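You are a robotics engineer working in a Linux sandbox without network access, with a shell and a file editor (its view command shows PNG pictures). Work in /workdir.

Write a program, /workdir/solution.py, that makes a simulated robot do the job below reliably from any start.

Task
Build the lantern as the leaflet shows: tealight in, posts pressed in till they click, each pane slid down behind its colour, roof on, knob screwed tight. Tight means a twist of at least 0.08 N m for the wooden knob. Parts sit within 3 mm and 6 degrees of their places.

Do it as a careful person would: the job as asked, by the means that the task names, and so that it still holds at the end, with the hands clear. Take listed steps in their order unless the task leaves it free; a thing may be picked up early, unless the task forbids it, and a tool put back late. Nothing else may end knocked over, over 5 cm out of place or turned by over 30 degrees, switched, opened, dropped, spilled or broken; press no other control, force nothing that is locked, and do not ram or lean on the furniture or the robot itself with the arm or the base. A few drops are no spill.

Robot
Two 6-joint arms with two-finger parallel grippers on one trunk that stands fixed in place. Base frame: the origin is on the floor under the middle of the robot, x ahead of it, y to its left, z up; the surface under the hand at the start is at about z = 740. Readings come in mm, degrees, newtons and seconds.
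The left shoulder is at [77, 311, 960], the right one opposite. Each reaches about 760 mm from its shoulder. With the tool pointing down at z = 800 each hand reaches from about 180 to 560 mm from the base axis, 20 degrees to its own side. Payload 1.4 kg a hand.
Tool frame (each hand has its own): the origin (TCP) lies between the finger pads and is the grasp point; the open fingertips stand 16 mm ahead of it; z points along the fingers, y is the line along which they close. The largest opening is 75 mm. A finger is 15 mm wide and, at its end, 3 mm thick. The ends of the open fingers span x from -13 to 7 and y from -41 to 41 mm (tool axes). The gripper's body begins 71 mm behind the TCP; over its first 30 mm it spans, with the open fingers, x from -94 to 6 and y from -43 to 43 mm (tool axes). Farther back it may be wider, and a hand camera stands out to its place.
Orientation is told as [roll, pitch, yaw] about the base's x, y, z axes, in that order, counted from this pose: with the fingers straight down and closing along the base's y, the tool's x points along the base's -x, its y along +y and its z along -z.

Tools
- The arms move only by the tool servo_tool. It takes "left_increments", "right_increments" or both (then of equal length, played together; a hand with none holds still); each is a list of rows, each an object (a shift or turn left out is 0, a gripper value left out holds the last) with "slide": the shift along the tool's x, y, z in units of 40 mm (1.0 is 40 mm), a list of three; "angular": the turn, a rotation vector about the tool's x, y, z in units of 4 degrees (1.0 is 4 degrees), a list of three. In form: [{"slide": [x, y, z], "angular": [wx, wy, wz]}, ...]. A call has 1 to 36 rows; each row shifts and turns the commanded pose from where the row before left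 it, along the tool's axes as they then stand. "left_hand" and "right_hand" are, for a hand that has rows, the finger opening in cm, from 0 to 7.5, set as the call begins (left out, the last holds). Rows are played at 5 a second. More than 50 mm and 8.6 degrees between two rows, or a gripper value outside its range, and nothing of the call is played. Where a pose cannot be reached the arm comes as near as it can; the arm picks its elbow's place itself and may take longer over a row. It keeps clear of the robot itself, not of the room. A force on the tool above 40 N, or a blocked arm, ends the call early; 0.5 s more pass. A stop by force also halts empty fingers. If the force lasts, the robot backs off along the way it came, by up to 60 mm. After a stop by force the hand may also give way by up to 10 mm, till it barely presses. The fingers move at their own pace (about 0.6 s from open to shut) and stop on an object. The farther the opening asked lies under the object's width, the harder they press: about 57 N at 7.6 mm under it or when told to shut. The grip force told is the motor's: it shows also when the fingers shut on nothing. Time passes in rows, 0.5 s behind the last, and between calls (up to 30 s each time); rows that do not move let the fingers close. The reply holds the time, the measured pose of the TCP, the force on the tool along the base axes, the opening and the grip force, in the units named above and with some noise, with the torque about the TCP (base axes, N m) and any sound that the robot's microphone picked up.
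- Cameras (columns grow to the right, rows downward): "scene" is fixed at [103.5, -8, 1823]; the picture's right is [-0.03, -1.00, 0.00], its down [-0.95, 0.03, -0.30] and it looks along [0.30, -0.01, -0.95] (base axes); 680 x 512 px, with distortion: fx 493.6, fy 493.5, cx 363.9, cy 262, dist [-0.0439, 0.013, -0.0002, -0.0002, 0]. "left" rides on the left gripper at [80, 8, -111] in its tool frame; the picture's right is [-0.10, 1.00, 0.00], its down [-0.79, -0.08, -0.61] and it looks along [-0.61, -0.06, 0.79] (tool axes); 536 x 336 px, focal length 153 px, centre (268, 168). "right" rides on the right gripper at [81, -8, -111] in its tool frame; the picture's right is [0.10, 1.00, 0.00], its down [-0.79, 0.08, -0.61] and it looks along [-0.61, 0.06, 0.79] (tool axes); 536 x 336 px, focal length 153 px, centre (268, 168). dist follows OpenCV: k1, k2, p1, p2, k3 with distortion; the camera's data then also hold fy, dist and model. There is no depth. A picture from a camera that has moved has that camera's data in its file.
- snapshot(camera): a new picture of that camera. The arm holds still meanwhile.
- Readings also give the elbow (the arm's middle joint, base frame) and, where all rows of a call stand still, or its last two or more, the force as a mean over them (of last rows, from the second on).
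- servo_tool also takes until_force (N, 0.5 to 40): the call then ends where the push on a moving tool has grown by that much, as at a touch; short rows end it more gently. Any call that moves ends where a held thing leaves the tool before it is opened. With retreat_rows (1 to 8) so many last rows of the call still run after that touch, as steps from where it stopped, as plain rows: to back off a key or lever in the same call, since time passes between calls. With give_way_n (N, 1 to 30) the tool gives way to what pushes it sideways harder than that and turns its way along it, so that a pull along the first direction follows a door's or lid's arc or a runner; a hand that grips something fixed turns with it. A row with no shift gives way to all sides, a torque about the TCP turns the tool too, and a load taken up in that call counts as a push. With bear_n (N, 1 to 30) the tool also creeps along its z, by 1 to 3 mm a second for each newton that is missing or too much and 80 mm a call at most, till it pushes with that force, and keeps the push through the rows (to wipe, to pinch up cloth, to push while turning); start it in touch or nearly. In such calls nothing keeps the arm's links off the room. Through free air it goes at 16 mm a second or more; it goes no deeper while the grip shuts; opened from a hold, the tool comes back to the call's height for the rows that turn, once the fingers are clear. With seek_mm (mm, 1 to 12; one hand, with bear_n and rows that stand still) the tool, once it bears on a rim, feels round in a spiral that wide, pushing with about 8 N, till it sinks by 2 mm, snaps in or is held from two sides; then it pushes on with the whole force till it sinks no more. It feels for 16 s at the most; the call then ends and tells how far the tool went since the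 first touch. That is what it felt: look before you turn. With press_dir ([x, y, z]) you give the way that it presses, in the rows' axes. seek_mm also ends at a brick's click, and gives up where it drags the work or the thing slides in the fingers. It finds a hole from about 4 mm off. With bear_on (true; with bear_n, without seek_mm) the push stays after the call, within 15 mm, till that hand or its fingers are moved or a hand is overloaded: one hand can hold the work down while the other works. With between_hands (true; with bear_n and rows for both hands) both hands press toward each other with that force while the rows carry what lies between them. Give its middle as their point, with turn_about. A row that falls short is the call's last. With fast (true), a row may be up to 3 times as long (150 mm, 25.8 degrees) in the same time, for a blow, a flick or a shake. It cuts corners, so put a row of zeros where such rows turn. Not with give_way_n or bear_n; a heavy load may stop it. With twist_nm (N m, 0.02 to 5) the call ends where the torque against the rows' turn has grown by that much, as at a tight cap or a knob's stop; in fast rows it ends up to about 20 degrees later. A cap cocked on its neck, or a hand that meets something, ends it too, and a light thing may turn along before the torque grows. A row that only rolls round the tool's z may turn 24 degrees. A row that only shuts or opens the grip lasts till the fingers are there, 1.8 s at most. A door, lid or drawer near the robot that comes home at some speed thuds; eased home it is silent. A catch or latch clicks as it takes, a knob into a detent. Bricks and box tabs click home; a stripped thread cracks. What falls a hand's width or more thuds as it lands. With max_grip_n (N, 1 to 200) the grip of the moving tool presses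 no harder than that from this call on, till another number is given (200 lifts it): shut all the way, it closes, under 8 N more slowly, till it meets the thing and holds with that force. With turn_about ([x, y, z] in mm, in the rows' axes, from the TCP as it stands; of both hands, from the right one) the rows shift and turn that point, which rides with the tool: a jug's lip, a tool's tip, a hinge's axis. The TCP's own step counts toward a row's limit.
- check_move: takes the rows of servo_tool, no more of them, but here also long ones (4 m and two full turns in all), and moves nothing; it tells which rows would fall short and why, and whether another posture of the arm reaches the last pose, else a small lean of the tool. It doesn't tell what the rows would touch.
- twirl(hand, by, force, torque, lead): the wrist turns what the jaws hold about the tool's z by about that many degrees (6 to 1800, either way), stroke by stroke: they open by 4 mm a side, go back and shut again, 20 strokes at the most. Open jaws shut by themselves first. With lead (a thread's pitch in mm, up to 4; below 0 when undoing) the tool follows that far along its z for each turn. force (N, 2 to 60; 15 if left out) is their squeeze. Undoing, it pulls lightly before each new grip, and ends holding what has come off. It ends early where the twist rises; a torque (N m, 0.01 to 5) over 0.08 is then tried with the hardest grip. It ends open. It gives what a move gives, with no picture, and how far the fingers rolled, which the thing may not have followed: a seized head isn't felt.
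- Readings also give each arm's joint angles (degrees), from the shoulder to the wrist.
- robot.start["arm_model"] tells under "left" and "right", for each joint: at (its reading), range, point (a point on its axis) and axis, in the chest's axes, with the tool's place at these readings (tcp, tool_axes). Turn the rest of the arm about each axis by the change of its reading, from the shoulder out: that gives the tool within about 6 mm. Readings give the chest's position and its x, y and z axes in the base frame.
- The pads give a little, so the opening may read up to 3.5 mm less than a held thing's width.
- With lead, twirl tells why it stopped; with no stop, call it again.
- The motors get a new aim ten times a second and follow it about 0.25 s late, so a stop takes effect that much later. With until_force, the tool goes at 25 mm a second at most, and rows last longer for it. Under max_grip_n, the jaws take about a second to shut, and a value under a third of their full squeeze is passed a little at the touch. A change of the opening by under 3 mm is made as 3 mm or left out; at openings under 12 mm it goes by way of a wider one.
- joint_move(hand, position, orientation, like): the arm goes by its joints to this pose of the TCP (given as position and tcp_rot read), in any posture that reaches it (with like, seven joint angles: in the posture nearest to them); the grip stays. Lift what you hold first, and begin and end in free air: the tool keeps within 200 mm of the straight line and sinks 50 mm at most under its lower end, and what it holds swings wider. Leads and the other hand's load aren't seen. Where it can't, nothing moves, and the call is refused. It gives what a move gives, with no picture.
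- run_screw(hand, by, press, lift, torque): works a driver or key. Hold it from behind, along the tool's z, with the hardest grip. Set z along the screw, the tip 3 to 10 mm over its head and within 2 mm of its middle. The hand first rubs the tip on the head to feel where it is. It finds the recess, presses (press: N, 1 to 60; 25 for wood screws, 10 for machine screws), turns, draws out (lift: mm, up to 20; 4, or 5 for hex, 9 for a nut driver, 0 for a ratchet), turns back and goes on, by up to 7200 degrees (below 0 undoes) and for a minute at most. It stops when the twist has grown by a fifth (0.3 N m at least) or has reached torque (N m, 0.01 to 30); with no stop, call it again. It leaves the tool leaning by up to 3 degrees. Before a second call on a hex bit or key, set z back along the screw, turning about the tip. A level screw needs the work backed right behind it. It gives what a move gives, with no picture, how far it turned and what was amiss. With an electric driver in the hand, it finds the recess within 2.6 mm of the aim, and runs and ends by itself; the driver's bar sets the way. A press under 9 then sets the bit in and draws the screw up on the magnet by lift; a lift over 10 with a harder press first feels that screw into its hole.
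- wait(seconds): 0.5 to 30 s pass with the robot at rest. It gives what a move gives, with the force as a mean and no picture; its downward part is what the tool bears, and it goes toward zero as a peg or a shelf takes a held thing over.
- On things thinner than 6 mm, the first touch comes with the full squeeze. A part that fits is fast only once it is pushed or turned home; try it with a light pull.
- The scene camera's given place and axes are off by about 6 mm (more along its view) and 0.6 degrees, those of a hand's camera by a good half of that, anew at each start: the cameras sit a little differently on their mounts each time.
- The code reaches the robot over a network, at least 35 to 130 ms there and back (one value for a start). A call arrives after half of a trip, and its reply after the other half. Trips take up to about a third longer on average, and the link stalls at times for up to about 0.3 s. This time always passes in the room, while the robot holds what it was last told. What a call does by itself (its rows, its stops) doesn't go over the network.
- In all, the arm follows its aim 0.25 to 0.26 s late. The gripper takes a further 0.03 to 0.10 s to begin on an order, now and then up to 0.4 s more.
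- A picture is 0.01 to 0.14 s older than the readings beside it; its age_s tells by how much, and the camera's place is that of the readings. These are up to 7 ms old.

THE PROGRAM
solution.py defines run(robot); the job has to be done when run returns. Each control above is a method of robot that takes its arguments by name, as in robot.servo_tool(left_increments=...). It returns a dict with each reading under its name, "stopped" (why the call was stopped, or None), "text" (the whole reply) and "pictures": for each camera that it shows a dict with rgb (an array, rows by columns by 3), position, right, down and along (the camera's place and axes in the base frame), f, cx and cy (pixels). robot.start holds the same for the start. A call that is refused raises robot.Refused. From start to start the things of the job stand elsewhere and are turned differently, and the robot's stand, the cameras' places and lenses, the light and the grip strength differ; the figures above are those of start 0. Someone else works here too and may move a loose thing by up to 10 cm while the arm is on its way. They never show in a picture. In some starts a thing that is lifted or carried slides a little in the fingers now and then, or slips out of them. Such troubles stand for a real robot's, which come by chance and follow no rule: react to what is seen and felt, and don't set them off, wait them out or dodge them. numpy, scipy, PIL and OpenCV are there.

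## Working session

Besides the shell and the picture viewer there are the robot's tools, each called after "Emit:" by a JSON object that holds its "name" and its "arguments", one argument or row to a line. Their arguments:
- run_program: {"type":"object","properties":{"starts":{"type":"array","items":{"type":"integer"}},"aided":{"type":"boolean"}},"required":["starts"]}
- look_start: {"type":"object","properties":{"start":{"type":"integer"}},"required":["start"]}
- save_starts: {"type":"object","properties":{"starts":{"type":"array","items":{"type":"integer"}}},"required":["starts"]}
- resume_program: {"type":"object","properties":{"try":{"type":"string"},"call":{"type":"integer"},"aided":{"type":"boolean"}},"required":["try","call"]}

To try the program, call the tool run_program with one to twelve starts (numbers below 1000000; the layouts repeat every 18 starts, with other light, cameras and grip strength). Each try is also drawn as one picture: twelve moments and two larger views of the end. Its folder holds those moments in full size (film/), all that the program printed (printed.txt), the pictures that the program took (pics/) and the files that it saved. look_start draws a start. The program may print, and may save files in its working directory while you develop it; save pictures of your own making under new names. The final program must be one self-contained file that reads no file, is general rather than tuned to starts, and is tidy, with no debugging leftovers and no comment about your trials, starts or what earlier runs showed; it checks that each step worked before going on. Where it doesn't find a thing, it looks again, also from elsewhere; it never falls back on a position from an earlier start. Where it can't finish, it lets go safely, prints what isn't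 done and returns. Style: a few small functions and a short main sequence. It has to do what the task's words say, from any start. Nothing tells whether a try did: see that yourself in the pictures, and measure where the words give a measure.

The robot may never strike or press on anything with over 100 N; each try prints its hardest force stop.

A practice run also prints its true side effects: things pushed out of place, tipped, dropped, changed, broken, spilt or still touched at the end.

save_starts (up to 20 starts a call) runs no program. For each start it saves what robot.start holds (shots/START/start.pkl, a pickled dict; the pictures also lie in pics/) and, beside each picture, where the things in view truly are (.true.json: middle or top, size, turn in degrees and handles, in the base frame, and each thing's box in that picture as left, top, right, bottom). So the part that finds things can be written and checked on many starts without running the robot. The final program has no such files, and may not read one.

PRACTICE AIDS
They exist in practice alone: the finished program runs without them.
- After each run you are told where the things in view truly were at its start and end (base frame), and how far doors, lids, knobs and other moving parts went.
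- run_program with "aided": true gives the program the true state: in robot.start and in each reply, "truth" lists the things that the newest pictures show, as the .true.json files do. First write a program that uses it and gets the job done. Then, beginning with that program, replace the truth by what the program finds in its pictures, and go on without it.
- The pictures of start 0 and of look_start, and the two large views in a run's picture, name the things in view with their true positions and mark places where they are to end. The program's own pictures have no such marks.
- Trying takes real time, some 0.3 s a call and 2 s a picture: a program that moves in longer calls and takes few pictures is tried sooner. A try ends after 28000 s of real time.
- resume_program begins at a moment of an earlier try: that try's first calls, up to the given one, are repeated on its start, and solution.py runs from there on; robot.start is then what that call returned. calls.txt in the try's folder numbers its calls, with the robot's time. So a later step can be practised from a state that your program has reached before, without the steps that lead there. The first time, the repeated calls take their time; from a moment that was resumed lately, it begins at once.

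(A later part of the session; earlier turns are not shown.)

```bash
cd /workdir/src; cat a_geo.py b_vis.py c_kit.py
```

```text
"""Builds the lantern: tealight in, posts clicked home, panes behind their colours, roof on, knob screwed tight.

The hands' readings are off by millimetres and degrees, so every picture of a hand's camera is matched against a
model of the kit. That tells where the hand truly is, where the parts lie and how they sit in the fingers.
"""
from contextlib import suppress
from dataclasses import dataclass
from functools import lru_cache
from operator import itemgetter

import cv2
import numpy as np
from scipy.linalg import block_diag
from scipy.optimize import linear_sum_assignment
from scipy.spatial import ConvexHull
from scipy.spatial.transform import Rotation


class Trouble(Exception):
    """A step did not work out."""


# ------------------------------------------------------------------ geometry (mm, degrees, 4 x 4 poses)

DOWN = np.diag([-1.0, 1.0, -1.0])
first = itemgetter(0)


def rot(vector):
    return Rotation.from_rotvec(vector, degrees=True).as_matrix()


def pose(R=np.eye(3), p=(0, 0, 0)):
    T = np.eye(4)
    T[:3, :3], T[:3, 3] = R, p
    return T


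def shift(x=0, y=0, z=0):
    return pose(p=(x, y, z))


def spin(degrees):
    return pose(rot([0, 0, degrees]))


def pitch(degrees):
    return pose(rot([0, degrees, 0]))


def nudge(x):
    """The pose for a shift and a rotation vector, or one pose for each row of them."""
    T = np.tile(np.eye(4), x.shape[:-1] + (1, 1))
    T[..., :3, :3], T[..., :3, 3] = rot(x[..., 3:]), x[..., :3]
    return T


def inv(T):
    return pose(T[:3, :3].T, -T[:3, :3].T @ T[:3, 3])


def gap(A, B):
    """Shift and turn from pose A to pose B, along A's axes."""
    D = inv(A) @ B
    return np.r_[D[:3, 3], Rotation.from_matrix(D[:3, :3]).as_rotvec(degrees=True)]


def apply(T, points):
    return np.asarray(points, float) @ T[:3, :3].T + T[:3, 3]


def norm(v):
    return np.linalg.norm(v, axis=-1)


def unit(v):
    return v / (norm(v)[..., None] + 1e-9)


def grid(*axes):
    return np.stack(np.meshgrid(*axes, indexing="ij"), -1).reshape(-1, len(axes)).astype(float)


def variances(*deviations):
    return np.diag(np.square(deviations, dtype=float))


def tool(yaw, lean, p=(0, 0, 0)):
    """Fingers down, leaned forward about the closing line, then turned about the vertical."""
    return pose(rot([0, 0, yaw]) @ rot([0, -lean, 0]) @ DOWN, p)


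def box(centre, size):
    return grid(*[(-.5, .5)] * 3) * size + centre


def lathe(*rings, n=24):
    """Points of a round body, given as (radius, height) pairs."""
    a = np.arange(n) * 2 * np.pi / n
    return np.vstack([np.c_[r * np.cos(a), r * np.sin(a), np.full(n, z)] for r, z in rings])


# ------------------------------------------------------------------ shapes and pictures

# Each material's red, green and blue, and how far its hue and its brightness may stray.
COLOURS = {name: np.array(values) for name, values in dict(
    red=(145, 35, 27, .15, .8), green=(43, 105, 52, .10, .8), blue=(38, 58, 125, .12, .8),
    yellow=(175, 137, 20, .09, .7), slate=(92, 92, 90, .05, .7), inlay=(205, 165, 100, .05, .5),
    wood=(150, 116, 75, .05, .6), shaded_wood=(110, 85, 55, .06, 1.1), walnut=(48, 33, 22, .09, .75),
    brass=(120, 85, 26, .075, .9), copper=(125, 76, 27, .085, .9), wax=(185, 152, 58, .055, .8),
    finger=(38, 36, 33, .07, .75)).items()}


def edge_samples(hull, step):
    """Along a convex hull's edges: place, step to the next sample and the normals of the two faces."""
    for face, others in enumerate(hull.neighbors):
        for corner, other in enumerate(others):
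            n1, n2 = hull.equations[[face, other], :3]
            if face < other and n1 @ n2 < 0.9999:
                a, b = hull.points[np.delete(hull.simplices[face], corner)]
                n = min(int(np.ceil(norm(b - a) / step - 0.07)), 50)
                yield from (np.concatenate([a + (b - a) * (k + .5) / n, (b - a) / n, n1, n2]) for k in range(n))


class Shape:
    """Convex pieces (points, colour, kind) with samples along their edges.

    A "body" shows its outline and hides what is behind it; a "patch" is flat paint,
    a "line" a thin painted line, and a "block" only hides and stands in the way.
    """

    def __init__(self, *pieces, step=3.0, glare=0.0, plain=False, swell=0.3):
        self.solids, drawn, rim = [], [], []
        self.swell = swell      # by about this many pixels, blur and shine may set its outline off all round
        self.plain = plain      # all of one colour: no edge shows against the shape itself
        self.glare = glare      # a shiny face that is seen more flatly than this only mirrors the room
        for points, colour, kind in pieces:
            solid = kind in ("body", "block")
            hull = ConvexHull(points if solid else np.vstack([points, points + [0, 0, 0.01]]))
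            samples = list(edge_samples(hull, step))
            if solid:
                self.solids.append(np.unique(hull.equations.round(4), axis=0))
                rim += [*points, *[s[:3] for s in samples[::2]]]
            if kind != "block":
                drawn += [np.r_[s, points.mean(0), COLOURS[colour], kind == "line"] for s in samples]
        drawn, self.rim = np.reshape(drawn, (-1, 21)), np.array(rim)
        self.point, self.along, self.n1, self.n2, self.inside = np.split(drawn[:, :15], 5, axis=1)
        self.colour, self.line = drawn[:, 15:20], drawn[:, 20] > 0
        self.middle, self.size = (self.rim.max(0) + self.rim.min(0)) / 2, np.ptp(self.rim, axis=0)

    def hides(self, eye, points):
        """Which points lie behind this shape, seen from the eye (all in the shape's frame)."""
        hidden, end = np.zeros(len(points), bool), 1 - 3 / norm(points - eye)
        for planes in self.solids:
            rate = (points - eye) @ planes[:, :3].T + 1e-9
            t = -(planes[:, :3] @ eye + planes[:, 3] + 0.05) / rate
            hidden |= np.where(rate < 0, t, 0).max(1).clip(0) < np.minimum(np.where(rate > 0, t, 1).min(1), end)
        return hidden

    def distance(self, points, far=60.0):
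        """About how near the nearest of the points comes; below 0 it is inside."""
        points = points[(np.abs(points - self.middle) < self.size / 2 + far).all(1)]
        if not len(points):
            return far
        return min((points @ planes[:, :3].T + planes[:, 3]).max(1).min() for planes in self.solids)


def clearance(a, A, b, B):
    """The gap between shape a at pose A and shape b at pose B."""
    return min(b.distance(apply(inv(B) @ A, a.rim)), a.distance(apply(inv(A) @ B, b.rim)))


def likeness(rgb, colour):
    """1 where a pixel has this material's hue, in light or shade; towards 0 elsewhere."""
    total, wanted = rgb.sum(-1) + 15, colour[..., :3].sum(-1) + 15
    hue = norm((rgb + 5) / total[..., None] - (colour[..., :3] + 5) / wanted[..., None])
    return 1 / (1 + (hue / colour[..., 3]) ** 4 + (np.log(total / wanted) / colour[..., 4]) ** 4)


class View:
    """One picture of a hand's camera: "read" is the camera's pose as told, T its true pose in the kit's frame."""

    def __init__(self, picture, gain=1.0):
        self.rgb = (picture["rgb"] * gain).astype(np.float32)
        self.light = ((self.rgb / 255 + 0.055) / 1.055) ** 2.4
        self.f, self.centre = picture["f"], np.array([picture["cx"], picture["cy"]]) - 0.5
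        axes = np.array([picture["right"], picture["down"], picture["along"]]).T
        self.read = pose(Rotation.from_matrix(axes).as_matrix(), picture["position"])
        self.T, self.blockers, self.maps = self.read, [], {}

    def pixels(self, points):
        return points[..., :2] / np.maximum(points[..., 2:], 1.0) * self.f + self.centre

    def sample(self, image, uv):
        flat = uv.reshape(-1, uv.shape[-2], 2).astype(np.float32)
        out = cv2.remap(image, flat[..., 0], flat[..., 1], cv2.INTER_LINEAR, borderMode=cv2.BORDER_REPLICATE)
        return out.reshape(uv.shape[:-1] + image.shape[2:])

    def like(self, colour):
        """The picture's likeness to a material, a little blurred."""
        if tuple(colour) not in self.maps:
            self.maps[tuple(colour)] = cv2.GaussianBlur(likeness(self.rgb, colour).astype(np.float32), (0, 0), 1)
        return self.maps[tuple(colour)]

    def shows(self, points, but=None):
        """Which points (camera frame) are in the picture and not behind a known thing."""
        uv = self.pixels(points)
        seen = (points[:, 2] > 20) & (uv > 3).all(1) & (uv < np.array(self.rgb.shape[1::-1]) - 4).all(1)
        for owner, shape, T in self.blockers:
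            if owner is not but and seen.any():
                back = inv(T)
                seen[seen] = ~shape.hides(back[:3, 3], apply(back, points[seen]))
        return seen

    def mask(self, points):
        """Look for no edges in front of these points (kit frame)."""
        points = apply(inv(self.T), points)
        self.blockers.append((self, Shape((np.vstack([0.2 * points, 0.3 * points]), None, "block")), np.eye(4)))

    def outline(self, shape, T, owner):
        """The shape's visible outline samples at pose T (camera frame): index, inward normal, weight."""
        eye = inv(T)[:3, 3]
        ray = unit(shape.point - eye)
        index = np.flatnonzero(((ray * shape.n1).sum(1) + shape.glare) * ((ray * shape.n2).sum(1) + shape.glare) < 0)
        index = index[self.shows(apply(T, shape.point[index]), owner) & ~shape.hides(eye, shape.point[index])]
        if shape.plain:
            across = unit(np.cross(ray[index], shape.along[index]))
            across *= np.sign((across * (shape.point - shape.inside)[index]).sum(1))[:, None]
            index = index[~shape.hides(eye, eye + 3 * (shape.point[index] + across - eye))]
        point, along = apply(T, shape.point[index]), shape.along[index] @ T[:3, :3].T
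        step = self.pixels(point + along / 2) - self.pixels(point - along / 2)
        normal = unit(step[:, ::-1] * [1, -1])
        inward = self.pixels(point + unit(apply(T, shape.inside[index]) - point)) - self.pixels(point)
        return index, normal * np.sign((normal * inward).sum(1))[:, None], np.minimum(norm(step) / 3, 1)

    def edges(self, uv, normal, colour, line, reach):
        """How far along each normal the piece's edge lies, and how clearly it shows (0 to 1)."""
        s = np.arange(-reach - 2.5, reach + 2.51, 0.5)
        at = uv[:, None] + s[:, None] * normal[:, None]
        light, like = self.sample(self.light, at), likeness(self.sample(self.rgb, at), colour[:, None])
        level = light[:, 4:-4]
        step = norm(light[:, 6:-2] - light[:, 2:-6])
        ridge = (level - (light[:, 7:-1] + light[:, 1:-7]) / 2).sum(2)
        size = np.where(line[:, None], ridge, step)
        fits = np.where(line[:, None], 1, like[:, 8:] * (1 - 0.8 * like[:, :-8]))
        score = (fits * np.clip(size / (norm(level) + 0.01), 0, 0.5) * np.exp(-.5 * (s[4:-4] / reach) ** 2))[:, 1:-1]
        score *= (size[:, 1:-1] >= size[:, :-2]) & (size[:, 1:-1] >= size[:, 2:])
        k, i = score.argmax(1) + 1, np.arange(len(uv))
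        a, b, c = size[i, k - 1], size[i, k], size[i, k + 1]
        offset = s[k + 4] + 0.25 * np.clip((a - c) / np.minimum(a - 2 * b + c, -1e-9), -1, 1)
        return offset, np.clip((score.max(1) - 0.03) / 0.15, 0, 1)


def fit(terms, prior, x, reaches=(4, 3, 2, 1.5, 1.5), doubt=0.0):
    """Move parameters x until the outlines lie on the pictures' edges.

    terms(x) lists (view, shape, pose in the camera, owner); prior is the covariance of x.
    One more parameter lets all outlines swell or shrink a little.
    Returns x, its covariance and the share of the outline that was found, less a little for an unlikely x.
    """
    known, x = np.linalg.inv(block_diag(prior, terms(x)[0][1].swell ** 2)), np.r_[x, 0]
    for reach in reaches:
        moved = [terms(x[:-1] + 0.01 * e) for e in np.eye(len(prior))]
        rows = [np.zeros((0, len(x) + 3))]
        for n, (view, shape, T, owner) in enumerate(terms(x[:-1])):
            index, normal, weight = view.outline(shape, T, owner)
            if len(index):
                point = shape.point[index]
                uv = view.pixels(apply(T, point))
                offset, clear = view.edges(uv, normal, shape.colour[index], shape.line[index], reach)
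                slope = [((view.pixels(apply(m[n][2], point)) - uv) * normal).sum(1) / 0.01 for m in moved]
                filled = ~shape.line[index]
                rows.append(np.c_[offset - x[-1] * filled, clear, weight, np.array(slope).T, filled])
        rows = np.vstack(rows)
        (offset, clear, weight), J, dx = rows[:, :3].T, rows[:, 3:], np.zeros(len(x))
        for scale in (2, 1.5, 1, 1, 1, 1):
            w = clear * weight / (1 + ((offset - J @ dx) / (scale * reach / 4.5)) ** 2) / 0.5 ** 2
            information = J.T @ (J * w[:, None]) + known
            dx = np.linalg.solve(information, J.T @ (w * offset) - known @ x)
        x = x + dx
    found = weight * np.minimum(1.3 * clear, 1) * (np.abs(offset - J @ dx) < 0.8)
    share = found.sum() / (weight.sum() + 3) - max(x @ known @ x - 6, 0) * doubt
    return x[:-1], np.linalg.inv(information)[:-1, :-1], share


def search(view, shape, T, candidates, owner):
    """How well each candidate pose (camera frame, turned much like T) has the shape's colours inside its outline."""
    index, normal, weight = view.outline(shape, T, owner)
    keep = np.flatnonzero(~shape.line[index])
    keep = keep[::1 + len(keep) // 150]
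    index, normal, weight = index[keep], normal[keep], weight[keep]
    uv = view.pixels(shape.point[index] @ candidates[:, :3, :3].transpose(0, 2, 1) + candidates[:, None, :3, 3])
    score = np.zeros(len(candidates))
    for colour in np.unique(shape.colour[index], axis=0):
        own = (shape.colour[index] == colour).all(1)
        inside, outside = (view.sample(view.like(colour), uv[:, own] + side * normal[own]) for side in (2, -2))
        score += (inside - outside).clip(0) @ weight[own]
    return score / (weight.sum() + 3)


# ------------------------------------------------------------------ the kit and the hand
# The kit's frame stays with the board. Its origin is the middle of the lantern base's top as first seen;
# z is up and x points away from the robot.

TABLE_HEIGHT = 740.0                # about, in the robot's frame
BOARD_TOP, TABLE_TOP = -20.0, -29.0
SOCKET = 44.15                      # the posts stand at +-SOCKET in x and y
BAR = 57.3                          # the middle of a colour bar
PANE_COLOURS = ("red", "green", "blue", "yellow")
POST_RACK = [(68.0, 135.0 + 60 * k) for k in range(4)]
PANE_RACK = [(55.2, -160.0), (55.2, -270.0), (-45.0, -165.0), (-45.0, -275.0)]

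BOARD = Shape((box([0, 0.5, -24.5], [209.7, 800, 9]), "shaded_wood", "body"),
              (box([0, 0.5, BOARD_TOP], [209.7, 800, 0]), "wood", "patch"),
              (box([68.2, 226, -13.9], [35.7, 221, 12.2]), "walnut", "body"),
              *[(box([x, y, -12.2], [19.6, 79.5, 15.6]), "walnut", "body") for x, y in PANE_RACK])
# What the hands keep off: the table, the leaflet behind the board and the room beyond the board's left end.
SURROUNDINGS = Shape(
    (box([0, 0, TABLE_TOP - 30], [1400, 1800, 60]), None, "block"),
    (np.vstack([box([255, 40, TABLE_TOP], [250, 420, 0]), box([340, 40, 240], [80, 420, 0])]), None, "block"),
    (box([-50, 650, 0], [360, 290, 80]), None, "block"))
TRUNK = Shape((box([0, 0, 1000], [220, 800, 800]), None, "block"))     # in the robot's frame


def base_shape(sides):
    """The slate base; sides names its colour bars counter-clockwise from +x."""
    pieces = [(box([0, 0, -10], [136, 136, 20]), "slate", "body"), (lathe((22.8, 0.2), n=48), "inlay", "line")]
    for k, colour in enumerate(sides):
        pieces += [(apply(spin(90 * k), box([BAR, 0, 0.2], [16, 60, 0])), colour, "patch"),
                   (apply(spin(90 * k), box([SOCKET, SOCKET, 0.2], [14, 14, 0])), "inlay", "line")]
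    return Shape(*pieces)


def ground(points):
    """The height of the base, the board or the table under these points."""
    off = np.abs(points[..., :2])
    return np.select([(off < 68).all(-1), (off < BOARD.size[:2] / 2).all(-1)], [0, BOARD_TOP], TABLE_TOP)


@dataclass
class Kind:
    """How one kind of part looks and is handled; poses are in the part's frame, with z along its axis."""
    shape: Shape
    colour: str
    symmetry: float     # it looks the same after this turn about its axis
    rests: list         # the attitudes in which it may be found
    grips: list         # the tool's poses for holding it, the better ones first
    width: float        # the fingers' opening as they hold it
    opening: float      # and as they come and go
    squeeze: float      # N
    entry: float        # this high above its place it first meets it
    lift: float = 36.0  # the fingers come and go straight up, by this much
    tilt: float = 2.0   # how far it may lean at rest
    spare: tuple = ()   # more grips, which only serve to move it about while it lies


def turned(step, end, attitude=np.eye(4)):
    return [spin(a) @ attitude for a in np.arange(0, end, step)]


def across(heights, back):
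    """Grips across a lying part at these points of its axis, with the TCP so far short of it."""
    return [tool(0, lean, (0, 0, z)) @ shift(z=-back) @ spin(roll)
            for z in heights for lean in (90, 65, 115, 45, 135) for roll in (0, 180)]


TEALIGHT = Kind(
    Shape((lathe((19.5, 0), (19.5, 14.5)), "wax", "block"), (lathe((18.9, 14.6), n=32), "wax", "patch"), swell=1),
    "wax", 20, [np.eye(4)], [tool(0, 25, (-5, 0, 23)), tool(0, 12, (-2, 0, 23)), tool(0, 35, (-7, 0, 22.4))],
    width=38, opening=62, squeeze=15, entry=5, tilt=12)
POST = Kind(
    Shape((box([0, 0, 50], [16, 16, 100]), "brass", "body"),
          (box([0, 0, -4], [10, 10, 8]), "brass", "body"), plain=True),
    "brass", 90, turned(15, 360, pitch(90)),
    [tool(0, lean, (-2, 0, 68)) for lean in (50, 40, 60)]
    + [tool(0, lean, (-10, 0, z)) @ spin(roll) for roll in (0, 180) for lean, z in ((65, 72), (78, 78), (90, 86))],
    width=15.3, opening=30, squeeze=200, entry=9, lift=56, spare=across((50, 75, 25), 11))
PANES = {colour: Kind(
    Shape((box([0, 0, 49], [3, 78, 98]), colour, "body"), glare=0.12),
    colour, 180, turned(15, 360, pitch(90)),
    [tool(90, lean, (0, y, z))
     for lean, y, z in ((35, 0, 72), (43, 6, 72), (57, 15, 80), (27, -3, 72), (63, 15.5, 86), (18, -8, 72))],
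    width=2.1, opening=30, squeeze=200, entry=100, lift=50) for colour in PANE_COLOURS}
ROOF = Kind(
    Shape((np.vstack([box([0, 0, 3.5], [114, 114, 7]), box([0, 0, 29], [34, 34, 0])]), "copper", "body"),
          (lathe((15, 29), (15, 47)), "copper", "body"),
          (lathe((2.5, 47), (2.5, 57), n=8), "copper", "block"), glare=0.28),
    "copper", 90, turned(10, 90),
    [spin(yaw) @ tool(0, 50, (-4, 0, 44)) for yaw in (0, 20, -20, 45)],
    width=28.6, opening=55, squeeze=200, entry=6)
KNOB = Kind(
    Shape((lathe((13, 0), (13, 14)), "walnut", "body"),
          (lathe(*[(13 * np.cos(a), 21 + 13 * np.sin(a)) for a in np.radians(range(-30, 90, 15))]), "walnut", "body"),
          plain=True),
    "walnut", 15, [np.eye(4)] + turned(15, 360, pitch(90)),
    [tool(0, 40, (-3, 0, 19.5)), tool(0, 60, (-6, 0, 14)), tool(0, 75, (-6, 0, 12)), tool(0, 88, (-6, 0, 11)),
     tool(0, 90, (-6, 0, 19)) @ spin(180), tool(0, 88, (-12, 0, 13)), tool(0, 90, (-12, 0, 17)) @ spin(180)],
    width=25, opening=39, squeeze=30, entry=3, spare=across([21], 7))

# A finger's cross-sections: z, front x, back x, inner y and outer y (beyond half the opening).
FINGER = np.array([[15.5, 5.1, -5.3, 0.1, 3.1], [5, 5.5, -14.8, 0.1, 4.4], [-6, 5.9, -23.7, 0.3, 5.7],
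                   [-23, 7.1, -38.1, 1.2, 10.2], [-40, 7, -52.1, 2, 17.9], [-60, 8, -72, 2.5, 24.5],
                   [-71, 8, -92, 2.5, 25]])


def finger_pieces(opening, kind, grow=0.0, sections=FINGER):
    cuts = np.array([[[front + grow, inner - grow, z], [front + grow, outer + grow, z],
                      [back - grow, inner - grow, z], [back - grow, inner + grow + .5, z]]
                     for z, front, back, inner, outer in sections]) + [0, opening / 2, grow]
    return [(np.vstack(pair) * [1, side, 1], "finger", kind) for side in (1, -1) for pair in zip(cuts, cuts[1:])]


@lru_cache(None)
def hand_shape(opening, camera_side=0):
    """The hand as it hides things from its own camera or, with that camera and its stalk, as it takes up room."""
    body = [box([-44, 0, -86], [104, 100, 42]), box([-45, 0, -180], [76, 76, 160])]
    if camera_side:
        camera = np.array([86.7, 8.7 * camera_side, -119.7])
        body += [apply(pitch(-37.7), box(0, 28)) + camera, np.vstack([box(camera, 14), box([-20, 0, -130], 14)])]
    fingers = finger_pieces(opening, "block", 0 if camera_side else 1.5)
    return Shape(*fingers, *[(points, None, "block") for points in body], step=5)
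```

```bash
cd /workdir/src; cat d_arm.py e_find.py
```

```text
# ------------------------------------------------------------------ the arms

DETOURS = [(0, 0, 40), (0, 0, 80), (-50, 0, 40), (-50, 0, 100), (0, 50, 50), (-110, 0, 50), (-40, -50, 50), (0, 0, 140)]
STIFFNESS = np.array([4.5, 4.5, 10, 0.23, 0.21, 0.18])      # of the joints, in N m a degree


class Kinematics:
    JOINTS = [0, 1, 3, 4, 5, 6]

    def __init__(self, start, side):
        model, chest = start["arm_model"][side], np.array(start["chest position"])
        self.at, self.range, self.point, self.axis = (np.array(model[k], float)[self.JOINTS]
                                                      for k in ("at", "range", "point", "axis"))
        self.point, self.axis = self.point + chest, unit(self.axis)
        self.range[2, 0] = 20       # the arm never straightens its elbow more than this
        self.easy = self.range + [12, -12]
        self.home = pose(Rotation.from_matrix(np.array(model["tool_axes"]).T).as_matrix(), chest + model["tcp"])

    def forward(self, q):
        """The tool's pose, and how it shifts and turns along its own axes for a degree of each joint."""
        T, points, axes = np.eye(4), [], []
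        for point, axis, R in zip(self.point, self.axis, rot(self.axis * (q - self.at)[:, None])):
            points.append(apply(T, point))
            axes.append(T[:3, :3] @ axis)
            T = T @ pose(R, point - R @ point)
        T = T @ self.home
        shifts = np.radians(np.cross(axes, T[:3, 3] - np.array(points)))
        return T, np.hstack([shifts @ T[:3, :3], np.array(axes) @ T[:3, :3]]).T

    def solve(self, goal, q):
        """Joint angles for a pose and the degrees left to the nearest limit (below 0: out of reach)."""
        scale = np.array([1, 1, 1, 4, 4, 4.0])
        for _ in range(20):
            T, J = self.forward(q)
            error, J = gap(T, goal) * scale, J * scale[:, None]
            if norm(error) < 0.1:
                return q, min((q - self.range[:, 0]).min(), (self.range[:, 1] - q).min())
            for _ in range(2):      # the second time without the joints that stand at their limits
                step = np.linalg.solve(J.T @ J + 0.05 * np.eye(6), J.T @ error)
                J = J * (np.clip(q + step, *self.range.T) != q)
            q = np.clip(q + step * 30 / max(30, np.abs(step).max()), *self.range.T)
        return q, -norm(error)


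class Drift:
    """Learns how the true tool pose differs from its reading: joint offsets, a misplaced kit and a smooth rest."""

    def __init__(self):
        self.seen = []

    @staticmethod
    def causes(T, J):
        R, kit = T[:3, :3], np.zeros((6, 6))
        kit[:3, :3], kit[3:, 3:] = R.T, R.T
        kit[:3, 3:] = R.T @ np.radians(np.cross(np.eye(3), T[:3, 3])).T
        return np.hstack([J * [1, 1, 1.2, 2, 2, 3], kit * [12, 12, 5, .3, .3, 3], np.diag([1.5, 1.5, 1.5, .5, .5, .5])])

    @staticmethod
    def covariance(q1, causes1, q2, causes2):
        near = np.exp(-.5 * (norm(q1[:, None] - q2) / 30) ** 2)
        return causes1 @ causes2.T + np.kron(near, variances(1, 1, 1, .2, .2, .2))

    def add(self, q, causes, error, spread):
        self.seen = self.seen[:4] + self.seen[4:][-45:] + [(q, causes, error, spread)]
        q, causes, error, spread = zip(*self.seen)
        self.q, self.all_causes = np.array(q), np.vstack(causes)
        play = np.r_[np.full(len(q) - 1, 0.4), 0.15] ** 2
        noise = block_diag(*spread) + np.kron(np.diag(play), variances(1, 1, 1, .25, .25, .25))
        self.inverse = np.linalg.inv(self.covariance(self.q, self.all_causes, self.q, self.all_causes) + noise)
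        self.weights = self.inverse @ np.concatenate(error)

    def predict(self, q, causes):
        own = self.covariance(q[None], causes, q[None], causes)
        if not self.seen:
            return np.zeros(6), own
        cross = self.covariance(q[None], causes, self.q, self.all_causes)
        return cross @ self.weights, own - cross @ self.inverse @ cross.T


class Arm:
    """One arm and its camera. Poses given to it are true poses in the kit's frame."""

    def __init__(self, robot, side, bench):
        self.robot, self.side, self.bench = robot, side, bench
        self.sign = 1 if side == "left" else -1
        self.kin, self.drift = Kinematics(robot.start, side), Drift()
        self.clicked = False
        self.note(robot.start)
        self.command, self.opening, self.gains = self.reading, 75, []
        self.mount = self.given_mount = inv(self.reading) @ View(robot.start["pictures"][side]).read

    def note(self, reply):
        turn = Rotation.from_euler("xyz", reply[self.side + "_tcp_rot"], degrees=True).as_matrix()
        self.reading = pose(turn @ DOWN, reply[self.side + "_position"])
        self.q = np.array(reply[self.side + "_joint angles"])[Kinematics.JOINTS]
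        self.width, self.reply = reply[self.side + "_grip_width"], reply
        self.clicked |= "snap" in reply.get("text", "")

    def estimate(self, reading, q):
        """The reading in the kit's frame, what may set the tool off it, and by how much (mean and covariance)."""
        T = inv(self.bench.frame) @ reading
        causes = Drift.causes(T, self.kin.forward(q)[1])
        return (T, causes) + self.drift.predict(q, causes)

    def truly(self, reading, q):
        T, _, error, _ = self.estimate(reading, q)
        return T @ nudge(error)

    @property
    def T(self):
        return self.truly(self.reading, self.q)

    @property
    def lag(self):
        """How far the tool stays above its aim: friction, and whatever it bears on."""
        return self.reading[2, 3] - self.command[2, 3]

    @property
    def other(self):
        return self.bench.right if self is self.bench.left else self.bench.left

    @property
    def load(self):
        return next((part for part in self.bench.parts if part.carrier is self), None)

    def aim(self, goal):
        """The reading at which the tool truly is at the goal, its joint angles and their margin."""
        reading, q = self.bench.frame @ goal, self.kin.at
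        for _ in range(3):
            q, margin = self.kin.solve(reading, q)
            if margin < -60:
                break
            reading = self.bench.frame @ goal @ inv(nudge(self.estimate(reading, q)[2]))
        return reading, q, margin

    def room(self, T, opening, but=None, load=None):
        """How far the hand at pose T, and its load, stay from everything else."""
        own = [(hand_shape(round(opening), self.sign), T)] + ([(load.shape, T @ load.local)] if load else [])
        things = [(SURROUNDINGS, np.eye(4)), (TRUNK, inv(self.bench.frame))]
        things += [(p.shape, p.T) for p in self.bench.known() if p not in (but, load)]
        other = hand_shape(round(self.other.width), -self.sign), self.other.T
        return min(min(clearance(*mine, *other) - 25, *[clearance(*mine, *thing) for thing in things]) for mine in own)

    def effort(self, goals, opening, but=None, slack=0):
        """How awkward these poses are, from want of room or of reach; infinite where they cannot be had."""
        room = margin = 30
        for goal in goals:
            room = min(room, self.room(goal, opening, but) + slack)
            margin = min(margin, self.aim(goal)[2] + slack) if room > -1 else 0
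            if margin < 2:
                return np.inf
        return 6 * np.exp(-room / 2.5) + 15 / margin

    def play(self, waypoints, step=30.0, turn=7.0, rest=0, **options):
        """Run the commanded pose through the waypoints (readings) in straight pieces."""
        path = [self.command]
        for goal in waypoints:
            start, d = path[-1], gap(path[-1], goal)
            n = int(np.ceil(max(norm(d[:3]) / step, norm(d[3:]) / turn, 1e-3)))
            for k in range(n):      # the robot takes a row in tenths of a mm and hundredths of a degree
                row = gap(path[-1], start @ nudge(d * (k + 1) / n))
                path.append(path[-1] @ nudge(np.r_[row[:3].round(1), row[3:].round(2)]))
        path += [path[-1]] * rest
        options[self.side + "_hand"] = self.opening / 10
        for k in range(0, len(path) - 1, 36):
            part = path[k:k + 37]
            rows = [{"slide": (d[:3] / 40).tolist(), "angular": (d[3:] / 4).tolist()} for d in map(gap, part, part[1:])]
            try:
                reply = self.robot.servo_tool(**{self.side + "_increments": rows}, **options)
            except self.robot.Refused as refusal:
                raise Trouble(f"a move of the {self.side} arm was refused ({refusal})") from None
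            self.note(reply)
            self.other.note(reply)
            short = "out of reach" in reply["text"]
            self.command = self.reading if short or reply["stopped"] else part[-1]
            if short or reply["stopped"] and "twist_nm" not in options:
                raise Trouble(f"the {self.side} arm " + ("cannot reach its aim" if short else "met something"))

    def line(self, *goals, **options):
        self.play([self.aim(goal)[0] for goal in goals], **options)

    def swing(self, q):
        """Go by the joints, so that every pose on the way is within reach."""
        steps = np.linspace(self.q, q, int(np.abs(q - self.q).max() / 6) + 2)[1:]
        self.play([self.kin.forward(s)[0] for s in steps], step=45, turn=8.4)

    def scout(self, stops):
        """Along a way through these joint angles: the stretch, the pose and the lacking share of the wanted room."""
        stretch, steps = zip(*[(k + 1, q) for k, (a, b) in enumerate(zip(stops, stops[1:]))
                               for q in np.linspace(a, b, int(np.abs(b - a).max() / 3) + 2)])
        path = np.array([self.truly(self.kin.forward(q)[0], q) for q in steps])
        room = np.array([self.room(T, max(self.opening, self.width), load=self.load) for T in path])
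        wanted = np.minimum(*[room[k] - 2 + 0.2 * norm(path[:, :3, 3] - path[k, :3, 3]) for k in (0, -1)]).clip(max=20)
        return stops, stretch, path, ((wanted - room) / wanted.clip(5)).clip(0)

    def travel(self, goal):
        """Go to the goal directly or, where things stand in the way, over and round them."""
        _, end, margin = self.aim(goal)
        stops, stretch, path, lack = self.scout([self.q, end])
        for _ in range(3):
            ways, k = [(stops, stretch, path, lack)], lack.argmax()
            for x, y, z in DETOURS:
                if ways[-1][-1].max() > 0.1:
                    via = np.clip(self.aim(shift(x, y * self.sign, z) @ path[k])[1], *self.kin.easy.T)
                    ways.append(self.scout(stops[:stretch[k]] + [via] + stops[stretch[k]:]))
            stops, stretch, path, lack = min(ways, key=lambda way: norm(way[-1].clip(0.1) - 0.1))
        if margin < 0 or lack.max() > 0.6:
            raise Trouble(f"the {self.side} arm finds no free way")
        for q in stops[1:]:
            self.swing(q)

    def settle(self, goal, within=0.7):
        """Trim the command until friction no longer keeps the tool off the goal, but force nothing."""
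        for _ in range(3):
            error, lead = gap(self.T, goal), gap(self.reading, self.command)
            if max(norm(error[:3]), norm(error[3:])) > within and norm(lead[:3]) < 9:
                self.play([self.command @ nudge(0.7 * error)])

    def lead(self, force):
        """By how much the command must lead, along the tool's axes, for the soft joints to push with this force."""
        J = self.kin.forward(self.q)[1]
        return J @ (np.degrees(J[:3].T @ self.T[:3, :3].T @ force) / 1000 / STIFFNESS)

    def ease(self):
        """Stop pushing."""
        if norm(gap(self.command, self.reading)) > 0.1:
            self.play([self.reading], step=5)

    def fingers(self, opening, **options):
        self.opening = opening
        self.play([], rest=5, **options)

    def snapshot(self):
        view = View(self.robot.snapshot(camera=self.side)["pictures"][self.side], np.median(self.gains or [1], axis=0))
        self.reading = view.read @ inv(self.given_mount)
        return view

    def find_fingers(self, views):
        """The camera sits a little off its given place: measure by how much from the fingers' outline."""
        fingers, given = Shape(*finger_pieces(self.width, "body", sections=FINGER[:5]), step=2), inv(self.given_mount)
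        tries = grid(*[np.arange(-8, 8.1, 1.6)] * 2, np.arange(-18, 18.1, 3), [0], [0], [0])
        x = tries[sum(search(view, fingers, given, nudge(tries) @ given, self) for view in views).argmax(), :3]
        x, _, found = fit(lambda x: [(view, fingers, shift(*x) @ given, self) for view in views], variances(3, 3, 6), x)
        self.mount = self.given_mount @ shift(*-x)
        return found > 0.25

    def furnish(self, view, camera):
        """Give a picture its camera's pose, and tell it what may hide things in it."""
        view.T, hands = camera, {self: inv(self.mount), self.other: inv(camera) @ self.other.T}
        view.blockers = [(arm, hand_shape(round(arm.width)), T) for arm, T in hands.items()]
        view.blockers += [(p, p.shape, hands[p.carrier] @ p.local if p.carrier in hands else inv(camera) @ p.T)
                          for p in self.bench.known()]

    def locate(self, view):
        """Find where the camera and the lantern's base stand from the kit's edges, and learn from it."""
        T, causes, error, spread = self.estimate(self.reading, self.q)
        board, base, x = self.bench.board, self.bench.base, np.zeros(9)
        prior = block_diag(4 * spread + variances(1, 1, 1, .3, .3, .3), base.spread)

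        def camera(x):
            return T @ nudge(error + x[:6]) @ self.mount

        def base_pose(x):
            return base.T @ shift(x[6], x[7]) @ spin(x[8])

        def terms(x):
            return [(view, BOARD, inv(camera(x)), board), (view, base.shape, inv(camera(x)) @ base_pose(x), base)]

        self.furnish(view, camera(x))
        if np.trace(spread[3:, 3:]) > 1:
            turns = nudge(grid([0], [0], [0], *[np.arange(-7, 7.1)] * 2, np.arange(-6, 6.1, 2)))
            best = turns[sum(search(view, shape, P, turns @ P, owner) for _, shape, P, owner in terms(x)).argmax()]
            x[:6] = gap(T, camera(x) @ inv(best) @ inv(self.mount)) - error
            x = fit(terms, prior, x, (7, 6, 5, 4))[0]
            self.furnish(view, camera(x))
        x, spread, view.found = fit(terms, prior, x)
        if view.found > 0.35:
            self.drift.add(self.q, causes, error + x[:6], spread[:6, :6])
            base.local, base.spread = base_pose(x), spread[6:, 6:] + variances(.3, .3, .2)
        self.furnish(view, self.T @ self.mount)
        return view

    def balance(self, view):
        """The board's wood tells this camera's colour cast and brightness."""
        wood = apply(inv(view.T), grid(np.arange(-90, 91, 15), np.arange(-390, 391, 15), [BOARD_TOP]))
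        wood = view.pixels(wood[view.shows(wood)])
        if len(wood) > 60 and view.found > 0.35:
            gain = COLOURS["wood"][:3] / np.median(view.sample(view.rgb, wood), 0)
            self.gains.append(gain * np.median(self.gains or [1], axis=0))

    def look(self):
        view = self.locate(self.snapshot())
        self.balance(view)
        return view


class Part:
    """A thing that rides with its carrier (the base or a hand) or stands free; its pose is None till it is found."""

    def __init__(self, name, shape, T=None, kind=None, home=None):
        self.name, self.shape, self.kind, self.home = name, shape, kind, home
        self.carrier, self.local, self.spread = None, T, variances(1, 1, 1, 1, 1, 1)
        self.source = self.grip = None      # where and how it was last taken

    @property
    def T(self):
        return self.carrier.T @ self.local if self.carrier else self.local

    @property
    def is_pane(self):
        return self.kind.colour in PANE_COLOURS

    def put(self, T, carrier=None):
        self.carrier, self.local = carrier, inv(carrier.T) @ T if carrier else T


class Bench:
    """The two arms and what is known of the kit."""

    def __init__(self, robot):
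        self.frame, self.parts = np.eye(4), []
        self.board, self.base = Part("board", BOARD, np.eye(4)), None
        self.left, self.right = Arm(robot, "left", self), Arm(robot, "right", self)

    def known(self):
        return [part for part in [self.board, self.base] + self.parts if part.local is not None]


# ------------------------------------------------------------------ finding things

SURE = 0.4      # a thing is there when this share of its outline shows
LOOKOUTS = [(10, 340), (0, 440), (-20, 220), (-100, 330), (0, 40)]     # these views cover one arm's side of the table
DRAWS = np.random.default_rng(0).normal(size=(2000, 6)) * np.linspace(0, 2, 2000)[:, None]


def base_in(view, height):
    """The base's frame and its bar colours, from four patches at this height round a square of the right size."""
    spots = []
    for colour in PANE_COLOURS:
        _, _, stats, middles = cv2.connectedComponentsWithStats((view.like(COLOURS[colour]) > 0.3).astype(np.uint8))
        middles = middles[1:][stats[1:, cv2.CC_STAT_AREA] >= 8][:20]
        rays = np.c_[(middles - view.centre) / view.f, np.ones(len(middles))] @ view.T[:3, :3].T
        spots.append(view.T[:3, 3] + rays * (height - view.T[2, 3]) / np.minimum(rays[:, 2:], -1e-3))
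    if min(map(len, spots)) == 0:
        return None
    picks = grid(*[range(len(s)) for s in spots]).astype(int)
    points = np.stack([s[picks[:, k]] for k, s in enumerate(spots)], 1)
    spokes = (points - points.mean(1, keepdims=True)) @ [1, 1j, 0]
    yaw = np.angle((spokes ** 4).sum(1)) / 4
    side = np.round((np.angle(spokes) - yaw[:, None]) / (np.pi / 2)).astype(int) % 4
    error = np.abs(spokes - BAR * np.exp(1j * (yaw[:, None] + side * np.pi / 2))).max(1)
    error[(np.sort(side) != np.arange(4)).any(1)] = np.inf
    k = error.argmin()
    if error[k] > 14:
        return None
    return shift(*points[k].mean(0)) @ spin(np.degrees(yaw[k])), [PANE_COLOURS[i] for i in np.argsort(side[k])]


def match(views, part, T, spread, frame=None):
    """The pose near T in which the part fits the pictures best: (share of its outline found, pose, covariance).

    Shifts and turns count along the axes of the frame, by default level ones through the part's middle.
    """
    frame = shift(*apply(T, part.shape.middle)) if frame is None else frame
    tries = DRAWS @ np.linalg.cholesky(spread).T

    def moved(x):
        return frame @ nudge(x) @ inv(frame) @ T

    def terms(x):
        return [(view, part.shape, inv(view.T) @ moved(x), part) for view in views]

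    score = sum(search(view, part.shape, P, inv(view.T) @ moved(tries), part) for view, _, P, _ in terms(tries[0]))
    near, best = (fit(terms, spread, tries[k], doubt=0.012) for k in (0, score.argmax()))
    x, spread, found = best if best[2] > near[2] + 0.05 else near
    return found, moved(x), spread


def recheck(views, part, T, narrow, wide, frame=None):
    """Like match, but stay close to T unless the pictures clearly show the part elsewhere."""
    kept, moved = (match(views, part, T, spread, frame) for spread in (narrow, wide))
    return moved if moved[0] > kept[0] + 0.1 else kept


def follow_base(view, base):
    """The base is loose as well: go by its bars where they show it clearly better than its last place does."""
    seen = base_in(view, 0)
    if seen and 6 < norm(gap(base.T, seen[0])) < 130:
        old, new = (match([view], base, T, variances(3, 3, .1, .1, .1, 3)) for T in (base.T, seen[0]))
        if new[0] > max(old[0] + 0.2, SURE):
            base.local, base.spread = new[1], variances(2, 2, 2)


def resting(part, attitude, place):
    """The part's pose when it lies in this attitude with its middle over the place."""
    x, y, _ = place - apply(attitude, part.shape.middle)
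    return shift(x, y, ground(place) - apply(attitude, part.shape.rim)[:, 2].min()) @ attitude


def guess(view, part):
    """Poses on the ground that suit a picture, best first: patches of the part's colour, tried in every attitude."""
    xs, ys, size = np.arange(-220, 141, 5), np.arange(-600, 601, 5), np.median(part.shape.size)
    places = grid(xs, ys, [0])
    places[:, 2] = ground(places) + 12
    points = apply(inv(view.T), places)
    beyond = points * (1 + 10 / (view.T[2, 3] - places[:, 2:]))     # where the same rays all but meet the ground
    like = view.sample(view.like(COLOURS[part.kind.colour]), view.pixels(points))
    like *= view.shows(beyond, part) & (norm(points) < 400)
    narrow, wide = (cv2.GaussianBlur(like.reshape(len(xs), -1), (0, 0), size / k).ravel() for k in (20, 6))
    patches, guesses = narrow - wide, []
    offsets = nudge(grid(*[np.linspace(-1, 1, 13) * (10 + size / 6)] * 2, *[[0]] * 4))
    for _ in range(5):
        place = places[patches.argmax()]
        patches[norm(places - place) < size] = -1
        for attitude in part.kind.rests:
            tries = offsets @ resting(part, attitude, place)
            score = search(view, part.shape, inv(view.T) @ tries[len(tries) // 2], inv(view.T) @ tries, part)
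            guesses.append((score.max(), tries[score.argmax()]))
    return [T for _, T in sorted(guesses, key=first, reverse=True)]


def spot(view, part, likely, least):
    """Search a picture for a loose part. Once it has been handled, it may also have come to lie on top of something."""
    def has_room(T):
        return all(clearance(part.shape, shift(z=9) @ T, shape, view.T @ P) > -2
                   for owner, shape, P in view.blockers if owner is not part)

    spread, handled, guesses = variances(4, 4, 2, part.kind.tilt, part.kind.tilt, 6), part.source is not None, []
    for T in guess(view, part):
        ray = view.T[:3, 3] - apply(T, part.shape.middle)
        ray /= ray[2]
        for P in [shift(*ray * z) @ T for z in ((0, 8, 16) if handled else (0,))]:
            if len(guesses) < 6 and has_room(P):
                propped = block_diag(np.outer(ray, ray) * 36, variances(7, 7, 0))
                guesses.append(match([view], part, P, spread + handled * propped))
                break
    matches = [match([view], part, T, spread) for T in likely] + [m for m in guesses if has_room(m[1])]
    found, T, spread = max(matches, key=first, default=(0, None, None))
    if found > least:
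        part.put(T)
        part.spread = spread
    return found > least


def sight(camera, part):
    """The direction from the part to the camera, along the part's axes."""
    return unit(apply(inv(part.T), camera[:3, 3]) - part.shape.middle)


def edge_on(camera, part):
    """A pane that is seen from its edge tells next to nothing of where it is."""
    return part.is_pane and abs(sight(camera, part)[0]) < 0.24


def dazzles(view, part):
    """A lying post may mirror the lamp, and then shows white."""
    green = view.sample(view.rgb, view.pixels(apply(inv(view.T) @ part.T, part.shape.rim)))[:, 1]
    return part.kind is POST and abs(part.T[2, 2]) < 0.5 and np.mean(green > 190) > 0.08


def confirm(view, part):
    """May a part still be about where it was? If so, take over what the picture adds."""
    if edge_on(view.T, part):
        return True
    spread = part.spread + variances(1, 1, .7, .5, .5, .5)
    found, T, spread = recheck([view], part, part.T, spread, spread + variances(4, 4, .7, 2, 2, 3))
    if found > SURE:
        part.put(T, part.carrier)
        part.spread = spread
    return found > SURE or dazzles(view, part)


def look_at(arm, part, point, distance, yaw):
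    """Take a picture that shows the point clear of the fingers, from about this distance and direction."""
    choices = []
    for turn, lean in grid(np.arange(-90, 91, 30), (10, 25, 40, 55)):
        camera = tool(turn, lean) @ arm.mount
        goal = tool(turn, lean, point - apply(camera, unit(np.array([0, -0.3, 1])) * distance))
        effort = arm.effort([goal], arm.width) + abs(turn - yaw) / 60 + lean / 30
        if part.local is not None:      # a pane is best seen on its face, and a post's peg from the side
            camera = goal @ arm.mount
            effort += 9 * edge_on(camera, part) + 6 * (part.kind is POST) * abs(sight(camera, part)[2])
        choices.append((effort, goal))
    effort, goal = min(choices, key=first)
    if effort == np.inf:
        raise Trouble(f"the {arm.side} camera cannot get there")
    arm.travel(goal)
    return arm.look()


def observe(arm, from_front=False):
    """Hold this hand clear of the lantern, where its camera sees the other hand's work from another side."""
    yaw, x, y = (-78, -215, 80) if from_front else (-65, -70, 190)
    goal, arm.opening = tool(yaw * arm.sign, 56, (x, y * arm.sign, 200)), 0
    if norm(gap(arm.T, goal)) > 20:
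        arm.travel(goal)


def on_side(arm, point):
    """Is the point on this arm's side of the table, or at the lantern between the sides?"""
    return point[1] * arm.sign > -75


def seek(arm, part, likely, yaw, least):
    """Look for a part from one place after another, and then once more from close by. Was it found?"""
    places = [apply(T, part.shape.middle) for T in likely if on_side(arm, T[:3, 3])]
    for place in places + [np.array([x, y * arm.sign, BOARD_TOP]) for x, y in LOOKOUTS]:
        with suppress(Trouble):
            if spot(look_at(arm, part, place, 270, yaw), part, likely, SURE):
                close = look_at(arm, part, apply(part.T, part.shape.middle), 140 + part.shape.size.max() / 2, yaw)
                if spot(close, part, [part.T], least):
                    return True
        part.put(None)
    return False


def find(arm, part):
    """Search this arm's side and, for a part that may have fallen, the other side too; then again, from elsewhere."""
    likely = [T for T in (part.T, part.source) if T is not None]
    part.put(None)
    for yaw, least in ((0, 0.65 if part.kind is POST else 0.5), (-45, SURE)):
        for seeker in [arm] if part.source is None else [arm, arm.other]:
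            observe(seeker.other)
            if seek(seeker, part, likely, yaw * seeker.sign, least):
                return
    raise Trouble(f"the {part.name} is nowhere to be seen")


def find_base(bench):
    """Look down with both hands till the base shows, and get to know their cameras on the way."""
    arms, views = (bench.right, bench.left), {}
    stations = (-30, 380, 220), (-10, 400, 130), (-40, 340, 150), (0, 330, 200), (-20, 430, 170)
    for k, (yaw, x, y) in enumerate(stations):
        for arm in arms:
            arm.swing(arm.aim(tool(yaw * arm.sign, 25, (x, y * arm.sign, 950)))[1])
            views.setdefault(arm, [View(arm.robot.start["pictures"][arm.side])]).append(arm.snapshot())
        seen = [base for arm in arms for view in views[arm][1:] if (base := base_in(view, TABLE_HEIGHT - TABLE_TOP))]
        if k > 0 and seen and all([arm.find_fingers(views[arm]) for arm in arms]):
            break
    if not seen:
        raise Trouble("the lantern's base is nowhere to be seen")
    return seen[-1]


def kit_parts(sides):
    """The parts in the leaflet's order, each with its place on the base. Posts and panes come in the board's racks."""
    corners = [(1, -1), (1, 1), (-1, -1), (-1, 1)]
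    posts = [Part("post", POST.shape, shift(x, y, -8), POST, shift(i * SOCKET, j * SOCKET, -1))
             for (x, y), (i, j) in zip(POST_RACK, corners)]
    slots = [shift(x, y, BOARD_TOP) @ pitch(2.7) for x, y in PANE_RACK]
    panes = [Part(colour + " pane", PANES[colour].shape, slot, PANES[colour], spin(90 * k) @ shift(SOCKET))
             for k, (colour, slot) in enumerate(zip(sides, slots))]
    return [Part("tealight", TEALIGHT.shape, None, TEALIGHT, shift(z=-5)), *posts, *panes,
            Part("roof", ROOF.shape, None, ROOF, shift(z=94)), Part("knob", KNOB.shape, None, KNOB, shift(z=141))]


def scan(arm):
    """Three pictures of this arm's half of the board; they teach how far its readings are off."""
    views = []
    for yaw, lean, x, y, z in ((-25, 10, -100, 150, 220), (-50, 35, -40, 140, 170), (10, 30, -70, 200, 190)):
        arm.swing(arm.aim(tool(yaw * arm.sign, lean, (x, y * arm.sign, z)))[1])
        views.append(arm.look())
    if not arm.drift.seen:
        raise Trouble("the board cannot be made out")
    return views


def sort_panes(panes, views):
    """See which colour stands in which rack."""
    def score(pane, owner):
        seen = [(view, inv(view.T) @ owner.T) for view in views]
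        return sum(search(view, pane.shape, T, T[None], owner)[0] for view, T in seen)

    slots, scores = [pane.T for pane in panes], [[score(pane, owner) for owner in panes] for pane in panes]
    for pane, k in zip(panes, linear_sum_assignment(scores, maximize=True)[1]):
        pane.put(slots[k])


def survey(bench):
    """Find the base and learn how the kit is laid out round it."""
    bench.frame, sides = find_base(bench)
    bench.base = Part("base", base_shape(sides), np.eye(4))
    bench.base.spread = variances(1, 1, 1)
    bench.parts = kit_parts(sides)
    scan(bench.left)
    sort_panes([part for part in bench.parts if part.is_pane], scan(bench.right))
```

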